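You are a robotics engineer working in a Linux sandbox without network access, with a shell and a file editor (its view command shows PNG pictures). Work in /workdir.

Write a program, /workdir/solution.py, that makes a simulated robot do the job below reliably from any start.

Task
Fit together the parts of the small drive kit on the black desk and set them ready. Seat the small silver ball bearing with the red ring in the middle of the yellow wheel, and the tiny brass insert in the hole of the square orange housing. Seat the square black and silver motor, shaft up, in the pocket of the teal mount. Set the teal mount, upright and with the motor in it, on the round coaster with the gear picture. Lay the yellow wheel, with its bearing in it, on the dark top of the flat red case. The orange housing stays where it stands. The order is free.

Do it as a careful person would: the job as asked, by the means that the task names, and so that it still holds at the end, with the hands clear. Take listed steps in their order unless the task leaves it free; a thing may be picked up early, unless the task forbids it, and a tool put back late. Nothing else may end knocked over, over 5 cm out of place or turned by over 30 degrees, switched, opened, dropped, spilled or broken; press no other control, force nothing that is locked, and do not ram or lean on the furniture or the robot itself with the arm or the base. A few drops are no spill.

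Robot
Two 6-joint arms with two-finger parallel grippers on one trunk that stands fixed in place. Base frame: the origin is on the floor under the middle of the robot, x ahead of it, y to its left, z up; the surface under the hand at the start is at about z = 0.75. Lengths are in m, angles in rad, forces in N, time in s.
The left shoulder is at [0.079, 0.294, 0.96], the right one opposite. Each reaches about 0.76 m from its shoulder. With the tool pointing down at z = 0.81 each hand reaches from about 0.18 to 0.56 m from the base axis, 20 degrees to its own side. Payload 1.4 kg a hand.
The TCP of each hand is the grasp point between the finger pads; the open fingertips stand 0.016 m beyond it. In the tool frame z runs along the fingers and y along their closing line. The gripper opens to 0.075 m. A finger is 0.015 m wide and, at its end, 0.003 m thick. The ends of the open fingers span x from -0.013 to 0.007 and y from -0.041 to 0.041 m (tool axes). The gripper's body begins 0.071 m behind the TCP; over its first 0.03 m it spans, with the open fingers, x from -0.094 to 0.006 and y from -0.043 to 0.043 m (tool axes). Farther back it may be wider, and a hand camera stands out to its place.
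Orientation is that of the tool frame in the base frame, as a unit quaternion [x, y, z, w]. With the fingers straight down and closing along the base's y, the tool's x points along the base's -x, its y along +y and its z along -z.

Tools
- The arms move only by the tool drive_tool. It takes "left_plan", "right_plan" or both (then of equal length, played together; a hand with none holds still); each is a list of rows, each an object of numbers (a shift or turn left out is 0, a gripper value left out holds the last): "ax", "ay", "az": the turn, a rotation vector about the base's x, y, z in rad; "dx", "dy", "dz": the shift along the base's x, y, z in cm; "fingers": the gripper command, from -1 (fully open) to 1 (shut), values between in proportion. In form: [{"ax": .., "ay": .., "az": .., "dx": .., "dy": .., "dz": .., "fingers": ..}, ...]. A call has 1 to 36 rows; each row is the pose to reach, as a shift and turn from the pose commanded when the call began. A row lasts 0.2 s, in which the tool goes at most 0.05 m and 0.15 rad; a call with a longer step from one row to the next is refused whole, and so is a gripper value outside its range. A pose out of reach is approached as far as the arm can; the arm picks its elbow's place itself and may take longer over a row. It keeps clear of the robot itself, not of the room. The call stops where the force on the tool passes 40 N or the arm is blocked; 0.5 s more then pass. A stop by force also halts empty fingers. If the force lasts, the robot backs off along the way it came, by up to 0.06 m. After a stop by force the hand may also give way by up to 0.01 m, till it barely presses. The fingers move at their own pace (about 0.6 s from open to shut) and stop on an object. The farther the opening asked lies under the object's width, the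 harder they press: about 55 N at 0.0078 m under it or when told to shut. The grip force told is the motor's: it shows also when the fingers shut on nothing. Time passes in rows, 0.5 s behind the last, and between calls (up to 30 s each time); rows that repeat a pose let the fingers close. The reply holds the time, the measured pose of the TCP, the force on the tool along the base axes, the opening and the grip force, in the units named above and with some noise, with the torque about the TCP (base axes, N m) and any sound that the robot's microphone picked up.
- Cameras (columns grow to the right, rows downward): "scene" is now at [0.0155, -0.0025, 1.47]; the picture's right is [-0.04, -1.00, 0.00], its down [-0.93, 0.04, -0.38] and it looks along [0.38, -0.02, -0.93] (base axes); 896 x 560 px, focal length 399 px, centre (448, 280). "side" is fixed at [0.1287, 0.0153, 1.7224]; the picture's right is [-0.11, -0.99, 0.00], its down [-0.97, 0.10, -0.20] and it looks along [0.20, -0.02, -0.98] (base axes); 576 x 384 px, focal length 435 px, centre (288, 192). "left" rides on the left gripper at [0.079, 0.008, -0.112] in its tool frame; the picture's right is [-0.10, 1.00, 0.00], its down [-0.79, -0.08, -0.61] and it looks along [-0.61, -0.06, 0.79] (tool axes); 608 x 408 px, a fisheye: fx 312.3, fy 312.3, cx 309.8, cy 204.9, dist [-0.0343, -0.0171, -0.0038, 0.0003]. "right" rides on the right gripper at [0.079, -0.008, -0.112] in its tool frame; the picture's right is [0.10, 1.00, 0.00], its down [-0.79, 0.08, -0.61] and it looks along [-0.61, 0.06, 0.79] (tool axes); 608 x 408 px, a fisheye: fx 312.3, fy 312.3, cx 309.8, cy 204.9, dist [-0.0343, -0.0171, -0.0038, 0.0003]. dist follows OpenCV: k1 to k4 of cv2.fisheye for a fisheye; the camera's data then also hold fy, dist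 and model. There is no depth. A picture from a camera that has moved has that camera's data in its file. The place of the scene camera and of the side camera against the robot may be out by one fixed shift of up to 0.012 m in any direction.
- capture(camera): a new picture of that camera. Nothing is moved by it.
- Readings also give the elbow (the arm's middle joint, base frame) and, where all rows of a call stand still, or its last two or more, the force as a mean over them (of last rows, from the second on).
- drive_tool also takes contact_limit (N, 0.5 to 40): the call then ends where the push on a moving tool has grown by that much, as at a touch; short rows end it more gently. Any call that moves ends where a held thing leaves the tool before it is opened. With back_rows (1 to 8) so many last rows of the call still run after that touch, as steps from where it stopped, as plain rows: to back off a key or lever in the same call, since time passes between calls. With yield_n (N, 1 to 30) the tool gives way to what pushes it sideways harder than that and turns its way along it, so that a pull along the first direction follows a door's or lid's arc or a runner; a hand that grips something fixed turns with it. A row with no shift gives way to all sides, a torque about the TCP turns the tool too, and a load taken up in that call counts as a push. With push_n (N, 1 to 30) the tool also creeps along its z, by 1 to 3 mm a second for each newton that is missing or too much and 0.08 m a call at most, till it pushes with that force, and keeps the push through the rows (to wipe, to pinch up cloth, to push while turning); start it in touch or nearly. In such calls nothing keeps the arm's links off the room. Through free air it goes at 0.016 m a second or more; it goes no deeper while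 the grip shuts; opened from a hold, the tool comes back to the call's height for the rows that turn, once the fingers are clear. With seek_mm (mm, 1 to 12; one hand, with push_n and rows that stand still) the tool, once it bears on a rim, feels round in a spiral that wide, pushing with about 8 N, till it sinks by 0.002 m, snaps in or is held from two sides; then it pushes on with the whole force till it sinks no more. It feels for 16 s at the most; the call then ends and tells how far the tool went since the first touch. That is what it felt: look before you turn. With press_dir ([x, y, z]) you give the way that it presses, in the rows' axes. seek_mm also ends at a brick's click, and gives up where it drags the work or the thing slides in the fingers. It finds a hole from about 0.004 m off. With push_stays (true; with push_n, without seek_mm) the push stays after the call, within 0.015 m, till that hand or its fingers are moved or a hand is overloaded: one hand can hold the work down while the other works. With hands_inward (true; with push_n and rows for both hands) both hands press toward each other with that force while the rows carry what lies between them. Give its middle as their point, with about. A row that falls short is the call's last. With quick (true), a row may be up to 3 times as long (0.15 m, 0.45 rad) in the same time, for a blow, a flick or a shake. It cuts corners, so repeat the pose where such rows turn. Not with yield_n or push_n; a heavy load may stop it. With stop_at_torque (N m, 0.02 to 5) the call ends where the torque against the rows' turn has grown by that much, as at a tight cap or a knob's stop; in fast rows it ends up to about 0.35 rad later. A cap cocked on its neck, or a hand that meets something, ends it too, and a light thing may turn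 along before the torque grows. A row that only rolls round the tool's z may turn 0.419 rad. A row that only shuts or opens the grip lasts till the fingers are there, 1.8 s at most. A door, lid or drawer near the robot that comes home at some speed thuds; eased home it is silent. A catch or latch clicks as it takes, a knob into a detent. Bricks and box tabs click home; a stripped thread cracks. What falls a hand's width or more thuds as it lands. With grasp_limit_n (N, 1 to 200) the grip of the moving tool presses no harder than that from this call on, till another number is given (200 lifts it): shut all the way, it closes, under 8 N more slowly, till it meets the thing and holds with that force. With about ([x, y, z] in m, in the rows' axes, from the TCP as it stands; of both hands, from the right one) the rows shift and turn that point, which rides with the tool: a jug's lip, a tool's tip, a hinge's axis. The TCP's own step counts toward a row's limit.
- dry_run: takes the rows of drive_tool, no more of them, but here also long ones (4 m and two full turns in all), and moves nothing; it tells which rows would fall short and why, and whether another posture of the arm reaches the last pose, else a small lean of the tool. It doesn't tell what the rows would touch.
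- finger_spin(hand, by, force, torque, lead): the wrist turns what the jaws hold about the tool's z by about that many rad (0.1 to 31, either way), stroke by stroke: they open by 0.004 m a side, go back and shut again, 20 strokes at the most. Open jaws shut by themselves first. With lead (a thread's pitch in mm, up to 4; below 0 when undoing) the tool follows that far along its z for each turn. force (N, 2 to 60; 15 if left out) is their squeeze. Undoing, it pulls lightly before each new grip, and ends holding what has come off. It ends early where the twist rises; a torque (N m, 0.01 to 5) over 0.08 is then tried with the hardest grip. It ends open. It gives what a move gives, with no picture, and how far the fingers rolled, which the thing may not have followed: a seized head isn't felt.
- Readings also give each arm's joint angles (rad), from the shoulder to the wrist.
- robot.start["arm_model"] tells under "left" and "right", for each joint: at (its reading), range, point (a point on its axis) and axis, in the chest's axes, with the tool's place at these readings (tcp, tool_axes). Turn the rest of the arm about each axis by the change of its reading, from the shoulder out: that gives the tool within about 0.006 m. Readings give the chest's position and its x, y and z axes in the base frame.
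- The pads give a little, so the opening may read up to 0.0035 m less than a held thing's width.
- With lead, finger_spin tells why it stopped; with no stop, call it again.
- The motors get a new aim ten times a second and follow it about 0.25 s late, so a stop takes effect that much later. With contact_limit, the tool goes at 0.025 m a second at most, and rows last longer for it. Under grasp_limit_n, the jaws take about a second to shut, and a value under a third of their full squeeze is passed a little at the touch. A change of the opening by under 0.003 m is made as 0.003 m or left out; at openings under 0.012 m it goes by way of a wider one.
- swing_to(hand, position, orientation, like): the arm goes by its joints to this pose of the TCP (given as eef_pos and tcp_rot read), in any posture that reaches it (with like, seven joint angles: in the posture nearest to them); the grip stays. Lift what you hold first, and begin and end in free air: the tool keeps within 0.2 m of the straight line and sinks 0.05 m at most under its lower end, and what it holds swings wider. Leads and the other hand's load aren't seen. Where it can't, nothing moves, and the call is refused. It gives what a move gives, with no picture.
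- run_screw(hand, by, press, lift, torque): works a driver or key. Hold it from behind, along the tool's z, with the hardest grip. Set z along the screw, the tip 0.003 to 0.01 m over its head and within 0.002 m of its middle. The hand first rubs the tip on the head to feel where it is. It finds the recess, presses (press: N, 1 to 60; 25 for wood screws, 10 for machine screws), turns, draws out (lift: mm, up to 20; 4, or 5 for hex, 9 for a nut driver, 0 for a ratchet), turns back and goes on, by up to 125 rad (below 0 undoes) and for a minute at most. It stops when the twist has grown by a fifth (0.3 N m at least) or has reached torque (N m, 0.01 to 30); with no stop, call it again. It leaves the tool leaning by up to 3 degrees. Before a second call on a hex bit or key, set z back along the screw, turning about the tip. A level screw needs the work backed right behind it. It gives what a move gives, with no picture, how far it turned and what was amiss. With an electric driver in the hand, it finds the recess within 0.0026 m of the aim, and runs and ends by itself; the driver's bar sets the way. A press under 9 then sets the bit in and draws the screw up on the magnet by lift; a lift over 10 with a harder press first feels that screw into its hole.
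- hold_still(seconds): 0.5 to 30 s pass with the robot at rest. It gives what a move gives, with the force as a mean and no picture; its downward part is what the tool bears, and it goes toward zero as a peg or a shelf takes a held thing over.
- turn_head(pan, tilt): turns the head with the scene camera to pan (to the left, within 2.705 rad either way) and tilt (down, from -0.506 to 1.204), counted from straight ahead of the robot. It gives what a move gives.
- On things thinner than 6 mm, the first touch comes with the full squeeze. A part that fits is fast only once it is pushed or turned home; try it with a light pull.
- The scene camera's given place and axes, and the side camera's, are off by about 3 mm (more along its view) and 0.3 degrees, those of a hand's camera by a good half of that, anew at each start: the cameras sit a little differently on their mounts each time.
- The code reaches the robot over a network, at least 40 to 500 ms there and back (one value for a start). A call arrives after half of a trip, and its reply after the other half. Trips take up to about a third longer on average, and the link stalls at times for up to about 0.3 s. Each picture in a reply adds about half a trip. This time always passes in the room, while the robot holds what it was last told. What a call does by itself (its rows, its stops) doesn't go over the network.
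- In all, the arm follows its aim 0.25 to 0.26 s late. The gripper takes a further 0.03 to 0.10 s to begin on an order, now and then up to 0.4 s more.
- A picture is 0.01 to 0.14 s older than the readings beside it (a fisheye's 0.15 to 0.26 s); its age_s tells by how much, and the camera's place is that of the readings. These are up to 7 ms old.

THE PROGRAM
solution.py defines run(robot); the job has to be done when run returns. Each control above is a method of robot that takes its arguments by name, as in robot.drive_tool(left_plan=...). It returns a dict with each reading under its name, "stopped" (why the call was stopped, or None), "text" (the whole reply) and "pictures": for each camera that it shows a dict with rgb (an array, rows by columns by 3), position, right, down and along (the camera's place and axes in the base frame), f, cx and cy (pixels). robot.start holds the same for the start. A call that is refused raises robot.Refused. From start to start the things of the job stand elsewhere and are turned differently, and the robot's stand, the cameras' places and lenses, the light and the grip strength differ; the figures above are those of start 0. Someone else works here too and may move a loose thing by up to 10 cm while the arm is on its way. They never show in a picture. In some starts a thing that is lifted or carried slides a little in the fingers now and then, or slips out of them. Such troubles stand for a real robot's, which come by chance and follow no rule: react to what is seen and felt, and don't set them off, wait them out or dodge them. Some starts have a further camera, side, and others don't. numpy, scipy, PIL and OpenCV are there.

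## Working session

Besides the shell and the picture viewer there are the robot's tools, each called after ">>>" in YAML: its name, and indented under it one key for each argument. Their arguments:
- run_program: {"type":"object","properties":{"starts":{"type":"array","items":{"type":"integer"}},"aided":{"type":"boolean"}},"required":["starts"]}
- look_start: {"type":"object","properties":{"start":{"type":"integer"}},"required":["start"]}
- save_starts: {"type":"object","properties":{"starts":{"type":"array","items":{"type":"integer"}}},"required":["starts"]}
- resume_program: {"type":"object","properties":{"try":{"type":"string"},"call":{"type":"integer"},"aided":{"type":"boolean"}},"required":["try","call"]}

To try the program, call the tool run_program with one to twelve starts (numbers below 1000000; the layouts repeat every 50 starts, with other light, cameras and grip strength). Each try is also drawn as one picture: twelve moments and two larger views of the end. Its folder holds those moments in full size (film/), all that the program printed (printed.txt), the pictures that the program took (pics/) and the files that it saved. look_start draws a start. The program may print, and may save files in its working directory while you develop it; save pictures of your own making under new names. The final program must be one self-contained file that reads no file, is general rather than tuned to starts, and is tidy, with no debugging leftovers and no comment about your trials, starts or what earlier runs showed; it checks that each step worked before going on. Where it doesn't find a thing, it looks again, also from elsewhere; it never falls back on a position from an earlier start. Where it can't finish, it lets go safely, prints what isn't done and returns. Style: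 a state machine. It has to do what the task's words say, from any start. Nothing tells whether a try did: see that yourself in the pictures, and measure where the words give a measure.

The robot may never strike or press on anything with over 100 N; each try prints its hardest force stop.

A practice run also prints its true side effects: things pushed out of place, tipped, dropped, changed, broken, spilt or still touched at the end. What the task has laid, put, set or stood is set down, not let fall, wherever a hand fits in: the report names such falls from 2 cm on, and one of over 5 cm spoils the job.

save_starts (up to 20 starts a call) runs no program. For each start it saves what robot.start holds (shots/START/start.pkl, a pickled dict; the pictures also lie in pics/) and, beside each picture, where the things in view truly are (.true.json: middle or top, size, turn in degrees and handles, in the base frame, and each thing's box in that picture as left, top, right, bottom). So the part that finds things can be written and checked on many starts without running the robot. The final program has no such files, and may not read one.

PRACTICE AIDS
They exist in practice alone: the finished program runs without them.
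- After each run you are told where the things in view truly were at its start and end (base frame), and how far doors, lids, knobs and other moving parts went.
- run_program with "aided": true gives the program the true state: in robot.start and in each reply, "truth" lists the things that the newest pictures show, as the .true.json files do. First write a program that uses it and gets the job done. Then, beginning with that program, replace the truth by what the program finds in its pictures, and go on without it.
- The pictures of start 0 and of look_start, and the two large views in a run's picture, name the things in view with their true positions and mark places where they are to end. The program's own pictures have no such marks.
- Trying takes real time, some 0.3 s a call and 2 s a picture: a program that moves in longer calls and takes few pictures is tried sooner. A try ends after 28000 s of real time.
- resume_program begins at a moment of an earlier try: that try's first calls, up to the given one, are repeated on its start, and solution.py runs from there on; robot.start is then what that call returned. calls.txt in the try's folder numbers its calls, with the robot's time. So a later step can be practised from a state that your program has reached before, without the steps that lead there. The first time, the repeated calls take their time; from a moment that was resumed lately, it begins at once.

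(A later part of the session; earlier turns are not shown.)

```bash
cd /workdir && sed -n 1,620p solution.py
```

```text
"""Fits the drive kit together and sets it ready.

The head camera finds the things. A Kalman filter matches edge models of them to every
picture and so learns where they are, where the hands truly are and how a part sits in the
fingers. A state machine (class Job) takes each part to its place and checks every step.
"""
import contextlib
import math
from collections import namedtuple

import cv2
import numpy as np
from scipy.ndimage import gaussian_filter1d
from scipy.spatial import ConvexHull
from scipy.spatial.transform import Rotation

MM = 0.001
DESK = 0.75
HOVER = 92 * MM
UP = np.array([0.0, 0.0, 1.0])
QUARTERS = np.arange(4) * math.pi / 2
SIDES = ("left", "right")


# ------------------------------------------------------------------------------ geometry

def skew(v):
    return np.array([[0, -v[2], v[1]], [v[2], 0, -v[0]], [-v[1], v[0], 0]])


def unit(vectors):
    return vectors / (np.linalg.norm(vectors, axis=-1, keepdims=True) + 1e-12)


def turn(vector):
    return Rotation.from_rotvec(vector).as_matrix()


def turn_between(a, b):
    """The rotation vector that takes pose a to pose b, in base axes."""
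    return Rotation.from_matrix(b[..., :3, :3] @ np.swapaxes(a[..., :3, :3], -1, -2)).as_rotvec()


def distance(a, b):
    return np.linalg.norm((b - a)[..., :3, 3], axis=-1)


def remoteness(a, b):
    """How far apart two poses are, with a turn counted as the way of a point 0.15 m off."""
    return distance(a, b) + 0.15 * np.linalg.norm(turn_between(a, b), axis=-1)


def eased(count):
    """Shares of a way, up to 1, that start and end gently."""
    return (1 - np.cos(np.arange(1, count + 1) / count * math.pi)) / 2


def frame(rotation, place):
    """4x4 poses from rotations and places."""
    rotation, place = np.asarray(rotation), np.asarray(place)
    pose = np.zeros(np.broadcast(rotation[..., 0, 0], place[..., 0]).shape + (4, 4))
    pose[..., :3, :3], pose[..., :3, 3], pose[..., 3, 3] = rotation, place, 1
    return pose


def upright(place, yaw=0.0):
    return frame(turn(np.multiply.outer(yaw, UP)), place)


def leaning(place, axis):
    """The pose at a place whose z is tipped straight over to the axis."""
    return frame(turn(unit(np.cross(UP, axis)) * math.acos(min(axis[2], 1))), place)


def shifted(pose, shift):
    return frame(pose[..., :3, :3], pose[..., :3, 3] + shift)


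def mapped(pose, points):
    return points @ np.swapaxes(pose[..., :3, :3], -1, -2) + pose[..., None, :3, 3]


def yaw_of(pose):
    """The turn about the vertical of a thing, or the heading of a hand."""
    return math.atan2(-pose[0, 1], pose[1, 1])


def wrapped(angle, period=2 * math.pi):
    return (angle + period / 2) % period - period / 2


def tool_axes(heading, tilt):
    """Fingers down, their tips swung forward by tilt about the level closing line."""
    return turn(np.multiply.outer(heading, UP)) @ turn([0, -tilt, 0]) @ np.diag([-1.0, 1.0, -1.0])


def between(a, b, count):
    """Poses on the straight way from a to b, with b as the last."""
    share = np.arange(1, count + 1)[:, None] / count
    return frame(turn(share * turn_between(a, b)) @ a[:3, :3], a[:3, 3] + share * (b - a)[:3, 3])


def lattice(xs, ys, zs):
    return np.stack(np.meshgrid(xs, ys, zs), -1).reshape(-1, 3)


def circle(radius, count=32, centre=(0, 0)):
    """An outline as points (mm) and outward normals."""
    angles = (np.arange(count) + 0.5) * 2 * math.pi / count
    normals = np.c_[np.cos(angles), np.sin(angles)]
    return normals * radius + centre, normals


def rectangle(half_x, half_y, count=8, corner=3):
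    points, normals = [], []
    for out, half, nx, ny in ((half_x, half_y, 1, 0), (half_y, half_x, 0, 1),
                              (half_x, half_y, -1, 0), (half_y, half_x, 0, -1)):
        along = np.linspace(corner - half, half - corner, count)
        points.append(np.c_[nx * out - ny * along, ny * out + nx * along])
        normals.append(np.tile([float(nx), float(ny)], (count, 1)))
    return np.vstack(points), np.vstack(normals)


def joined(outlines):
    return tuple(np.vstack(column) for column in zip(*outlines))


def raised(outline, height):
    return np.c_[outline[0], np.full(len(outline[0]), height)] * MM


class Solid:
    """The convex hull of some corners."""

    def __init__(self, corners):
        self.corners = corners
        planes = np.unique(ConvexHull(corners).equations.round(7), axis=0)
        self.normals, self.offsets = planes[:, :3].T, -planes[:, 3]

    def distance(self, pose, points):
        return ((points - pose[:3, 3]) @ pose[:3, :3] @ self.normals - self.offsets).max(-1)

    def entry(self, pose, eye, points, margin):
        """Where rays from the eye (0) through the points (1) enter it; inf if they miss."""
        origin = (eye - pose[:3, 3]) @ pose[:3, :3]
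        rate = (points - eye) @ pose[:3, :3] @ self.normals
        share = (self.offsets + margin - origin @ self.normals) / np.where(np.abs(rate) < 1e-12, 1e-12, rate)
        first, last = np.where(rate < 0, share, 0).max(1), np.where(rate >= 0, share, 9).min(1)
        return np.where(first < last, first, np.inf)


def prism(outline, bottom, top):
    return Solid(np.vstack([raised(outline, bottom), raised(outline, top)]))


# ---------------------------------------------------------------------------- the things

CHANNELS = {"yellow": (0.5, 0.5, -1), "orange": (1, 0, -1), "teal": (-1, 0.5, 0.5),
            "red": (1, -0.5, -0.5), "grey": (0.33, 0.34, 0.33), "warm": (0.7, 0.3, 0), "rust": (1, -1, 0)}
FAR, ALL, NEAR = -1, 0, 1

# An edge is a level outline (mm). Its inside is brighter (sign 1), darker (-1) or either
# (0) in its channel. It shows on the side far from the camera, on the near side or all round. It counts
# "always", from "close" by or from "afar", while the thing is "empty", or while it is "apart"
# from its host or "at" it, since bare metal mirrors what is round it.
Edge = namedtuple("Edge", "outline height channel sign side when", defaults=("always",))


class Shape:
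    """A thing's model: convex solids, edges, a patch of known colour and its symmetry.

    The plainer a thing is, the more a search insists on bare surface round it.
    """

    CANDIDATES = 8

    def __init__(self, solids, edges, patch, colour, period=0.0, plainness=0.4):
        self.solids = [prism(*body) for body in solids]
        self.base = raised(solids[0][0], 0)
        self.radius = np.hypot(*self.base[:, :2].T).max()
        steps = np.linspace(-self.radius, self.radius, 41)
        grid = lattice(steps, steps, 0)
        self.sole = grid[self.solids[0].distance(np.eye(4), grid + 1 * MM * UP) < 0]
        self.top = patch[1] * MM
        self.patch = raised(*patch)
        self.colour = unit(np.array(colour))
        self.period, self.plainness = period, plainness
        self.edges = edges
        self.points = np.vstack([raised(edge.outline, edge.height) for edge in edges])
        self.normals = np.pad(np.vstack([edge.outline[1] for edge in edges]), ((0, 0), (0, 1)))
        self.group = np.repeat(np.arange(len(edges)), [len(edge.outline[0]) for edge in edges])
        self.channel, self.sign, self.side, self.when = (
            np.array(column)[self.group] for column in list(zip(*edges))[2:])

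    def spots(self, above, pitch):
        """How much the thing seems to be at each place of a picture from straight above; under 0 if not."""
        width = 0.6 * self.radius / pitch
        return cv2.GaussianBlur(above, (0, 0), width) - cv2.GaussianBlur(above, (0, 0), 2 * width) - 1

    def likeness(self, view, pose):
        """How well the picture's colours agree with the thing at this pose (0 to 1)."""
        colours = view.colours(mapped(pose, self.patch))
        angles = np.arccos(np.minimum(unit(colours) @ self.colour, 1))
        return 1 / (1 + (np.quantile(angles, 0.4) / 0.3) ** 4)

    def fills(self, view, pose):
        """Whether the thing is in its seat, which has much the same outline when it is empty."""
        return self.likeness(view, pose) > 0.1


class Insert(Shape):
    """Its brass is yellower than the housing round it; the empty hole is not."""

    def fills(self, view, pose):
        own, around = (view.colours(mapped(pose, points)) + 5 for points in (self.patch, raised(circle(8.5, 16), 3.5)))
        return np.median(own[:, 1] / own[:, 0]) > 1.05 * np.median(around[:, 1] / around[:, 0])


class Motor(Shape):
    """It has no colour to go by, but an even top with a shaft in it, and black sides."""

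    CANDIDATES = 24

    def spots(self, above, pitch):
        shade = np.log(cv2.GaussianBlur(above, (0, 0), 0.5) + 10)
        slope = np.hypot(cv2.Sobel(shade, -1, 1, 0), cv2.Sobel(shade, -1, 0, 1))
        radii = np.hypot(*np.mgrid[-15:16, -15:16]) * pitch / MM
        rings = [(radii >= inner) & (radii <= outer) for inner, outer in ((20, 26), (12, 17), (0, 8))]
        kernel = sum(weight * ring / ring.sum() for weight, ring in zip((1, -1, 0.5), rings))
        return cv2.filter2D(slope / (slope + 0.24), -1, kernel) - 0.3

    def likeness(self, view, pose):
        def shades(points):
            return np.log(view.colours(mapped(pose, points)).mean(-1) + 10)

        top = shades(self.patch)
        uneven = np.quantile(np.abs(top - np.median(top)), 0.75)
        facing = MOTOR_SIDES[1] @ pose[:3, :2].T @ unit(view.eye - pose[:3, 3]) > 0.15
        side = min(np.median(shades(raised(MOTOR_SIDES, height)[facing])) for height in (18, 27)) if facing.any() else 0
        black = 1 / (1 + math.exp(5 * (side - np.median(top) + 0.65))) if facing.any() else 0.7
        return super().likeness(view, pose) * black / (1 + (uneven / 0.4) ** 4)


def box(half_x, half_y):
    return rectangle(half_x, half_y, 7, 0)


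MOTOR_SIDES = rectangle(21.1, 21.1, 10, 5)
SCREW_HOLES = joined([circle(1.15, 5, (x, y)) for x in (-15.5, 15.5) for y in (-15.5, 15.5)])

SHAPES = {
    "coaster": Shape(
        [(circle(50, 16), 0, 8)],
        [Edge(circle(49.9, 40), 8.2, "grey", 1, FAR), Edge(circle(44.4, 40), 7.8, "grey", -1, ALL)],
        (circle(47, 16), 8), (1, 0.97, 1), plainness=1),
    "mount": Shape(
        [(box(45, 28), 0, 4), (box(28, 28), 4, 25)],
        [Edge(rectangle(27.85, 27.85), 24.7, "teal", 1, FAR),
         Edge(rectangle(44.8, 27.8, 12), 3.0, "teal", 1, FAR),
         Edge(rectangle(44.9, 28, 12), 1.6, "teal", 1, NEAR),
         Edge(rectangle(22.9, 22.9), 24.3, "teal", -1, ALL)],
        (rectangle(25.5, 25.5, 4), 25), (0.2, 1, 1), math.pi),
    "wheel": Shape(
        [(circle(22, 16), 0, 16)],
        [Edge(circle(22.1), 15.9, "yellow", 1, FAR), Edge(circle(21.7), 0, "yellow", 1, NEAR),
         Edge(circle(11.85, 24), 16, "warm", -1, ALL, "empty")],
        (circle(17, 12), 16), (1, 0.92, 0.17)),
    "housing": Shape(
        [(box(25, 25), 0, 20), (circle(11, 16), 20, 23.5)],
        [Edge(rectangle(25.27, 25.27), 20, "orange", 1, FAR),
         Edge(rectangle(25.06, 25.06), -0.2, "orange", 1, NEAR),
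         Edge(circle(5.68, 20), 23.4, "warm", -1, ALL, "empty")],
        (rectangle(18, 18, 4), 20), (1, 0.5, 0.17), math.pi / 2),
    "case": Shape(
        [(box(62, 35), 0, 20)],
        [Edge(rectangle(62.9, 35.4, 8, 15), 16.3, "red", 1, FAR),
         Edge(rectangle(62.5, 34.9, 8, 15), 2.5, "red", 1, NEAR),
         Edge(rectangle(52.6, 26, 8, 12), 20.8, "red", -1, ALL)],
        (rectangle(57, 30, 4, 15), 19), (1, 0.25, 0.25), math.pi),
    "motor": Motor(
        [(box(21, 21), 0, 34.4), (box(17, 17), 34.4, 38), (circle(2.5, 8), 38, 60)],
        [Edge(MOTOR_SIDES, 34.7, "grey", 1, ALL, "afar"), Edge(MOTOR_SIDES, 34.7, "grey", 0, ALL, "close"),
         Edge(MOTOR_SIDES, 6.7, "grey", -1, NEAR, "close"), Edge(MOTOR_SIDES, 2.6, "grey", 1, NEAR, "close"),
         Edge(circle(11, 28), 38, "grey", 0, NEAR, "close"), Edge(SCREW_HOLES, 38.7, "grey", -1, ALL, "close")],
        (circle(15, 32), 38), (1, 1, 1), math.pi / 2, plainness=0.6),
    "bearing": Shape(
        [(circle(11, 16), 0, 7)],
        [Edge(circle(8.6, 24), 6.8, "red", 1, ALL), Edge(circle(5.65, 16), 6.8, "red", -1, ALL, "close"),
         Edge(circle(11.1, 24), 6.9, "grey", 1, ALL, "apart"), Edge(circle(3.55, 12), 6.9, "grey", -1, ALL, "apart"),
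         Edge(circle(10.9, 24), 6.9, "yellow", -1, ALL, "at")],
        (circle(7.1, 12), 7), (1, 0.5, 0.5), plainness=3),
    "insert": Insert(
        [(circle(4.4, 16), 0, 9)],
        [Edge(circle(4.6, 20), 8.7, "orange", 1, ALL, "apart"), Edge(circle(4.4, 28), 8.9, "rust", -1, ALL, "at")],
        (circle(3, 8), 9), (1, 0.75, 0.35), plainness=3),
}

# How a part is gripped: its width, the height of the fingertips over its foot and how far that
# may be off, and its weight (N).
Grip = namedtuple("Grip", "width tips leeway weight")
GRIPS = {"insert": Grip(9 * MM, 3.8 * MM, 1.2 * MM, 0.0), "bearing": Grip(22 * MM, 3.3 * MM, 1 * MM, 0.1),
         "motor": Grip(42 * MM, 23 * MM, 3 * MM, 2.5), "wheel": Grip(44 * MM, 4 * MM, 3.5 * MM, 0.3),
         "mount": Grip(56 * MM, 9 * MM, 3 * MM, 0.4)}

# Where a part goes: the heights of the host's mouth and seat and how far off it may come down.
# A step without a host takes the part to a spot on the desk.
Step = namedtuple("Step", "part host mouth seat play spot", defaults=((0, 0, 0),))
STEPS = (Step("insert", "housing", 23.5 * MM, 20 * MM, 0.9 * MM),
         Step("bearing", "wheel", 16 * MM, 12.5 * MM, 0.7 * MM),
         Step("motor", "mount", 25 * MM, 5 * MM, 1.2 * MM),
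         Step("wheel", "case", 20 * MM, 20 * MM, 3 * MM),
         Step("mount", "coaster", 8 * MM, 8 * MM, 3 * MM))
GOALS = {step[:2]: step for step in STEPS}
HOSTS = {step.part: step.host for step in STEPS if step.seat < step.mouth}


def keyed(step):
    """Whether the part goes into its host at quarter turns only."""
    return step.seat < step.mouth and SHAPES[step.part].period > 0


def jams(step):
    """The poses in its host of a keyed part that has tipped against the pocket's rim, with an edge on the floor."""
    half, depth = GRIPS[step.part].width / 2, step.mouth - step.seat
    edges = [frame(turn([0, lean, 0]), (half + step.play - depth * math.tan(lean), 0, step.seat))
             for lean in np.radians([31, 40, 50, 59])]
    return [upright(np.zeros(3), quarter) @ edge @ upright((-half, 0, 0)) for quarter in QUARTERS for edge in edges]


# The bright globe of the lamp behind the kit: its radius and the height of its middle.
LAMP_RADIUS, LAMP_HEIGHT = 110 * MM, DESK + 178 * MM


# ------------------------------------------------------------------------------ the hand

OPEN = 75 * MM
TIP = np.array([1.5, 0, 16]) * MM
TIP_HALF = 5.5 * MM
CAMERA_PLACES = {"left": MM * np.array([79, 7.8, -112.3]), "right": MM * np.array([79, -7.8, -112.3])}

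# One finger in the tool frame (mm), y counted from its pad.
FINGER_OUTLINE = MM * np.array([
    (-7.4, 0, 12.2), (-11.4, 0, 8.2), (-16.2, 0, 2.2), (-21.7, 0, -5.8), (-27, 0, -13.8),
    (-31.9, 0, -21.8), (-37, 0, -29.8), (-43.6, 0, -37.8), (7.4, 1.4, 12.2), (7.4, 2.7, 8.2),
    (7.4, 3.8, 2.2), (7.4, 5.2, -5.8), (7.4, 6.8, -13.8), (7.4, 10, -21.8), (7.4, 13.3, -29.8),
    (7.4, 16.6, -37.8), (7.4, 20, -45.8), (3.4, 0, 14.5), (-0.6, 0, 14.8)])
FINGER_SKIN = MM * np.array([
    (x, y, z) for z, back, thick in ((16, -4, 3), (8, -11, 4), (0, -18, 5), (-10, -25, 6), (-22, -32, 10),
                                     (-34, -41, 15), (-46, -50, 20), (-60, -60, 22))
    for x in np.linspace(back, 7.4, 2 + (7 - back) // 12) for y in (0, thick)])
FINGER_SOLIDS = [Solid(FINGER_SKIN * [1, sign, 1]) for sign in (1, -1)]
PALM_SOLID = Solid(MM * np.array([(x, y, z) for x in (-94, 8) for y in (-50, 50) for z in (-62, -140)]))

# Balls (x, y, z, radius) that cover the gripper's body, the wrist and the camera on its stalk.
HAND_BALLS = MM * np.array(
    [(x, y, -86, 16) for x in (-80, -56, -32, -8) for y in (-36, -12, 12, 36)]
    + [(-44, 0, -130, 48), (-44, 0, -186, 48), (85, 0, -120, 28), (55, 0, -120, 14), (28, 0, -120, 14)])
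CUBE = np.array([(x, y, z) for x in (-1, 1) for y in (-1, 1) for z in (-1, 1)])
HAND_SOLID = Solid((HAND_BALLS[:, None, :3] + HAND_BALLS[:, None, 3:] * CUBE).reshape(-1, 3))


def both_fingers(points, opening):
    one = points + [0, opening / 2, 0]
    return np.vstack([one, one * [1, -1, 1]])


# ------------------------------------------------------------------------------ pictures

Outline = namedtuple("Outline", "index points pixels normals share")
STEEP = math.sin(math.radians(33))


class View:
    """One picture with its lens. pose is the best guess of the camera's true pose."""

    BORDER = 130

    def __init__(self, camera, picture):
        self.camera = camera
        self.rgb = picture["rgb"].astype(np.float32)
        self.size = np.array(self.rgb.shape[1::-1])
        axes = Rotation.from_matrix(np.array([picture[key] for key in ("right", "down", "along")]).T)
        self.told = self.pose = frame(axes.as_matrix(), picture["position"])
        self.focal = np.array([picture["f"], picture.get("fy", picture["f"])])
        self.centre = np.array([picture["cx"], picture["cy"]]) - 0.5
        self.fisheye = np.r_[1, picture["dist"]][::-1] if picture.get("model") == "fisheye" else None
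        self.blocks = []
        self.cache = {}

    @property
    def eye(self):
        return self.pose[:3, 3]

    def image(self, points):
        """Pixels of points given in the camera's frame."""
        if self.fisheye is None:
            return points[..., :2] / np.maximum(points[..., 2:], 1e-3) * self.focal + self.centre
        off = np.hypot(points[..., 0], points[..., 1]) + 1e-12
        angle = np.minimum(np.arctan2(off, points[..., 2]), 1.35)
        bent = angle * np.polyval(self.fisheye, angle ** 2)
        return points[..., :2] * (bent / off)[..., None] * self.focal + self.centre

    def project(self, points):
        return self.image((points - self.eye) @ self.pose[:3, :3])

    def inside(self, pixels):
        ok = ((pixels > 3) & (pixels < self.size - 4)).all(-1)
        return ok if self.fisheye is None else ok & (np.linalg.norm(pixels - self.centre, axis=-1) < 292)

    def jacobian(self, points):
        """Pixels per metre that the points move: (points, 2, 3)."""
        return np.moveaxis(self.project(points + 1e-5 * np.eye(3)[:, None]) - self.project(points), 0, 2) / 1e-5

    def scale(self, point):
        return self.focal[0] / np.linalg.norm(point - self.eye)

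    @staticmethod
    def sample(image, pixels, mode=cv2.INTER_LINEAR):
        pixels = pixels.astype(np.float32)
        return cv2.remap(image, pixels[..., 0], pixels[..., 1], mode, borderMode=cv2.BORDER_REPLICATE)

    def channel(self, name):
        if name not in self.cache:
            self.cache[name] = self.rgb @ np.float32(CHANNELS[name])
        return self.cache[name]

    def directions(self, name, blur):
        """The channel's gradient, squashed to about unit length on a clear edge."""
        if (name, blur) not in self.cache:
            smooth = cv2.GaussianBlur(self.channel(name), (0, 0), blur)
            slope = np.dstack([cv2.Sobel(smooth, -1, 1, 0), cv2.Sobel(smooth, -1, 0, 1)]) / 8
            slope /= np.linalg.norm(slope, axis=2, keepdims=True) + 2.7 / blur
            self.cache[name, blur] = np.pad(slope, ((self.BORDER,) * 2, (self.BORDER,) * 2, (0, 0)))
        return self.cache[name, blur]

    def outline(self, shape, pose, others, conditions):
        """The edge points of a thing at this pose that the picture should show."""
        points, normals = mapped(pose, shape.points), shape.normals @ pose[:3, :3].T
        sight = unit(self.eye - points)
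        rim = shape.side != ALL
        ok = ~rim | ((normals * sight).sum(1) * shape.side > 0.15 * (shape.side == NEAR))
        conditions = ["always", "close" if self.scale(pose[:3, 3]) > 1 / MM else "afar", *conditions]
        ok &= np.isin(shape.when, conditions) & (sight @ pose[:3, 2] > 0.2)
        beside = points + 2 * MM * np.where(rim[:, None], normals, sight)
        for solid in shape.solids:
            hit = solid.entry(pose, self.eye, beside, -0.3 * MM)
            ok &= np.where(shape.side == FAR, np.isinf(hit), hit > 1)
        unhidden = max(1, ok.sum())
        pixels = self.project(points)
        ok &= self.inside(pixels)
        for solid, where in list(others) + self.blocks:
            if ok.any():
                ok[ok] = solid.entry(where, self.eye, points[ok], 0.7 * MM) > 1
        points, normals, pixels = points[ok], normals[ok], pixels[ok]
        along = self.project(points + np.cross(pose[:3, 2], normals) * 1e-4) - pixels
        across = unit(along[:, ::-1] * [-1, 1])
        across *= np.sign(((self.project(points + normals * 1e-4) - pixels) * across).sum(1))[:, None]
        return Outline(np.flatnonzero(ok), points, pixels, across, ok.sum() / unhidden)

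    def slide(self, shape, outline, reach, blur=0.9):
        """The best score (0 to 1) of the outline when slid by up to reach pixels, and that shift."""
        reach = int(min(reach, self.BORDER))
        score = np.zeros((2 * reach + 1, 2 * reach + 1), np.float32)
        corners = np.rint(outline.pixels).astype(int) + self.BORDER - reach
        for (u, v), normal, k in zip(corners, outline.normals.astype(np.float32), outline.index):
            fall = self.directions(shape.channel[k], blur)[v:v + 2 * reach + 1, u:u + 2 * reach + 1] @ -normal
            score += fall * int(shape.sign[k]) if shape.sign[k] else np.abs(fall)
        _, best, _, place = cv2.minMaxLoc(score)
        return best / len(corners), np.array(place) - reach

    def edges(self, shape, outline, reach):
        """How far along its normal each point's edge lies (pixels), and how strong it is."""
        steps = np.arange(-reach - 2.5, reach + 2.51, 0.25)
        lines = outline.pixels[:, None] + outline.normals[:, None] * steps[:, None]
        along = outline.normals[:, None, ::-1] * [-1, 1]
        profile = np.zeros(lines.shape[:2], np.float32)
        channels = shape.channel[outline.index]
        for name in set(channels):
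            own = channels == name
            for aside in (-0.7, 0, 0.7):
                profile[own] += self.sample(self.channel(name), lines[own] + aside * along[own], cv2.INTER_CUBIC) / 3
        fall, sign = -4 * gaussian_filter1d(profile, 2.6, order=1, mode="nearest"), shape.sign[outline.index, None]
        fall = np.where(sign, fall * sign, np.abs(fall))
        middle, steps = fall[:, 1:-1], steps[1:-1]
        peak = (middle > fall[:, :-2]) & (middle >= fall[:, 2:]) & (np.abs(steps) <= reach) & (middle > 2.5)
        merit = peak * np.sqrt(np.abs(middle)) / (1 + (steps / (0.6 * reach)) ** 2)
        best, found = merit.argmax(1), merit.max(1) > 0
        before, top, after = (fall[np.arange(len(best)), best + k] for k in range(3))
        offset = steps[best] + 0.125 * (before - after) / np.minimum(before - 2 * top + after, -1e-6)
        return offset * found, top * found

    def colours(self, points):
        return self.sample(self.rgb, self.project(points)[None])[0] + 1

    def uncovered(self, others):
        """A mask of the picture without the hand and the other things."""
        mask = self.inside(np.dstack(np.meshgrid(*map(np.arange, self.size)))).astype(np.uint8)
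        for solid, where in others + self.blocks:
            pixels = self.project(mapped(where, solid.corners))
            if self.inside(pixels).any():
                cv2.fillConvexPoly(mask, cv2.convexHull(np.rint(pixels).astype(np.int32)), 0)
        return cv2.erode(mask, np.ones((5, 5)))

    def blobs(self, shape, centre, reach, others):
        """Places on the level of centre, within reach, where a spot of the thing's size stands out.

        Each comes with a merit (0 to 1) that is high where bare surface lies all round it, which
        counts for less on top of another thing.
        """
        pitch = min(2 * MM, shape.radius / 4)
        steps = np.arange(-reach, reach, pitch)
        grid = np.stack(np.meshgrid(centre[0] + steps, centre[1] + steps, centre[2]), -1)[:, :, 0]
        pixels, mask = self.project(grid + UP * shape.top), self.uncovered(others)
        shown = (self.sample(mask, pixels, cv2.INTER_NEAREST) > 0) & (unit(self.eye - grid)[..., 2] > STEEP)
        if not shown.any():
            return []
        surface = np.median(self.sample(self.rgb, pixels)[shown], axis=0) + 1
        above = self.sample(self.channel(shape.edges[0].channel), pixels)
        above[~shown] = np.median(above[shown])
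        spot = shape.spots(above, pitch)
        peaks = (spot == cv2.dilate(spot, np.ones((7, 7)))) & (spot > 0) & shown
        if not peaks.any():
            return []
        places, ring = grid[peaks], raised(circle(shape.radius / MM + 5, 24), 0)
        beyond = (places - self.eye) @ ring.T > 0
        around = self.project(places[:, None] + ring + beyond[..., None] * UP * shape.top)
        colours, free = self.sample(self.rgb, around), self.sample(mask, around, cv2.INTER_NEAREST)
        gain = colours.sum(-1) / surface.sum()
        plain = (gain < 1.7) & (np.linalg.norm(colours - gain[..., None] * surface, axis=-1) < 16)
        bare = (plain * free).sum(1) / np.maximum(free.sum(1), 6)
        merit = np.maximum(bare, 0.8 * (centre[2] > DESK)) ** shape.plainness
        return [(places[k], merit[k]) for k in np.argsort(-spot[peaks] * merit)]

    def lamp(self):
        """The middle of a bright globe on a wooden stand, or None."""
        grid = lattice(np.arange(0.45, 1, 0.004), np.arange(-0.5, 0.3, 0.004), LAMP_HEIGHT)
        sight = unit(grid - self.eye)
        across = unit(np.cross(sight, UP))
        ring = circle(1)[1] @ np.stack([across, np.cross(sight, across)], 1)
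        inner, outer = (self.sample(self.channel("grey"), self.project(grid[:, None] + (LAMP_RADIUS + more) * ring))
                        for more in (-5 * MM, 5 * MM))
        stand = self.sample(self.channel("orange"), self.project(grid[:, None] + raised(circle(20, 12), -143)))
        score = np.tanh((inner - outer) / 10).mean(1) + (inner.min(1) / 255 + np.tanh(stand.mean(1) / 50)) / 2
        return grid[score.argmax()] if score.max() > 1.3 else None

    def contrast(self):
        smooth = cv2.GaussianBlur(np.log(self.rgb + 10), (0, 0), 0.8)
        slope = np.sqrt((cv2.Sobel(smooth, -1, 1, 0) ** 2 + cv2.Sobel(smooth, -1, 0, 1) ** 2).mean(2))
        return slope / (slope + 0.5)


# ------------------------------------------------------------------------------ the arms

SLIP = "left the tool"


class Stopped(Exception):
    """A move ended early."""


class Arm:
    """Kinematics and motion of one arm. Joint values are those that the motors read."""

    JOINTS = [0, 1, 3, 4, 5, 6]
    STIFFNESS = np.array([80, 80, 80, 15, 10, 10.0])
    FRICTION = np.array([3, 11, 5.5, 4, 4.5, 5]) * 1e-3
    STRAIGHT_ELBOW = 0.6
    HEAVY, STRETCH = 2.0, 32 * MM

    def __init__(self, robot, side):
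        self.robot, self.side = robot, side
        model, chest = robot.start["arm_model"][side], np.array(robot.start["chest position"])
        self.q = self.rest = np.array(model["at"])[self.JOINTS]
        self.low, self.high = np.array(model["range"])[self.JOINTS].T + [[0.01], [-0.01]]
        self.low[2] = max(self.low[2], self.STRAIGHT_ELBOW)
        self.pivots = np.array(model["point"])[self.JOINTS] + chest
        self.axes = unit(np.array(model["axis"])[self.JOINTS])
        self.twists = [np.block([[skew(axis), np.cross(pivot, axis)[:, None]], [np.zeros((1, 4))]])
                       for axis, pivot in zip(self.axes, self.pivots)]
        self.home = frame(Rotation.from_matrix(np.array(model["tool_axes"]).T).as_matrix(), model["tcp"] + chest)
        self.aim = self.home
        self.load = 0.0
        self.opening = robot.start[side + "_gripper_width"]
        told = View(side, robot.start["pictures"][side]).told
        self.mount = frame(self.home[:3, :3].T @ told[:3, :3], CAMERA_PLACES[side])
        self.camera_bias = (told - self.home @ self.mount)[:3, 3]
        self.finger_shift = np.zeros(3)
        self.finger_views = []

    def forward(self, q):
        """Tool poses, Jacobians and joint places for one or many postures."""
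        pose = np.broadcast_to(np.eye(4), q.shape[:-1] + (4, 4))
        pivots, axes = [], []
        for k, twist in enumerate(self.twists):
            pivots.append(pose[..., :3, :3] @ self.pivots[k] + pose[..., :3, 3])
            axes.append(pose[..., :3, :3] @ self.axes[k])
            angle = (q[..., k] - self.rest[k])[..., None, None]
            pose = pose @ (np.eye(4) + np.sin(angle) * twist + (1 - np.cos(angle)) * (twist @ twist))
        pose, pivots, axes = pose @ self.home, np.stack(pivots, -2), np.stack(axes, -2)
        jacobian = np.concatenate([np.cross(axes, pose[..., None, :3, 3] - pivots), axes], -1)
        return pose, np.swapaxes(jacobian, -1, -2), pivots

    def inverse(self, goals, offset=0.0, start=None):
        """The joint values whose sum with offset comes nearest to the goals, and the misses."""
        q = np.broadcast_to(self.rest if start is None else start, goals.shape[:-2] + (6,))
        weight = np.array([1, 1, 1, 0.15, 0.15, 0.15])
        for _ in range(40):
            pose, jacobian, _ = self.forward(q + offset)
            error = np.concatenate([(goals - pose)[..., :3, 3], turn_between(pose, goals)], -1) * weight
            miss = np.linalg.norm(error, axis=-1)
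            rates, damping = np.swapaxes(jacobian, -1, -2) * weight, (1e-6 + 0.05 * miss ** 2)[..., None, None]
            for _ in range(2):
                normal = rates @ np.swapaxes(rates, -1, -2) + damping * np.eye(6)
                step = np.linalg.solve(normal, rates @ error[..., None])[..., 0]
                rates = rates * np.where(step < 0, q > self.low, q < self.high)[..., None]
            longest = np.abs(step).max(-1, keepdims=True)
            if longest.max() < 1e-6:
                break
            q = np.clip(q + step * 0.4 / np.maximum(longest, 0.4), self.low, self.high)
        return q, miss
```

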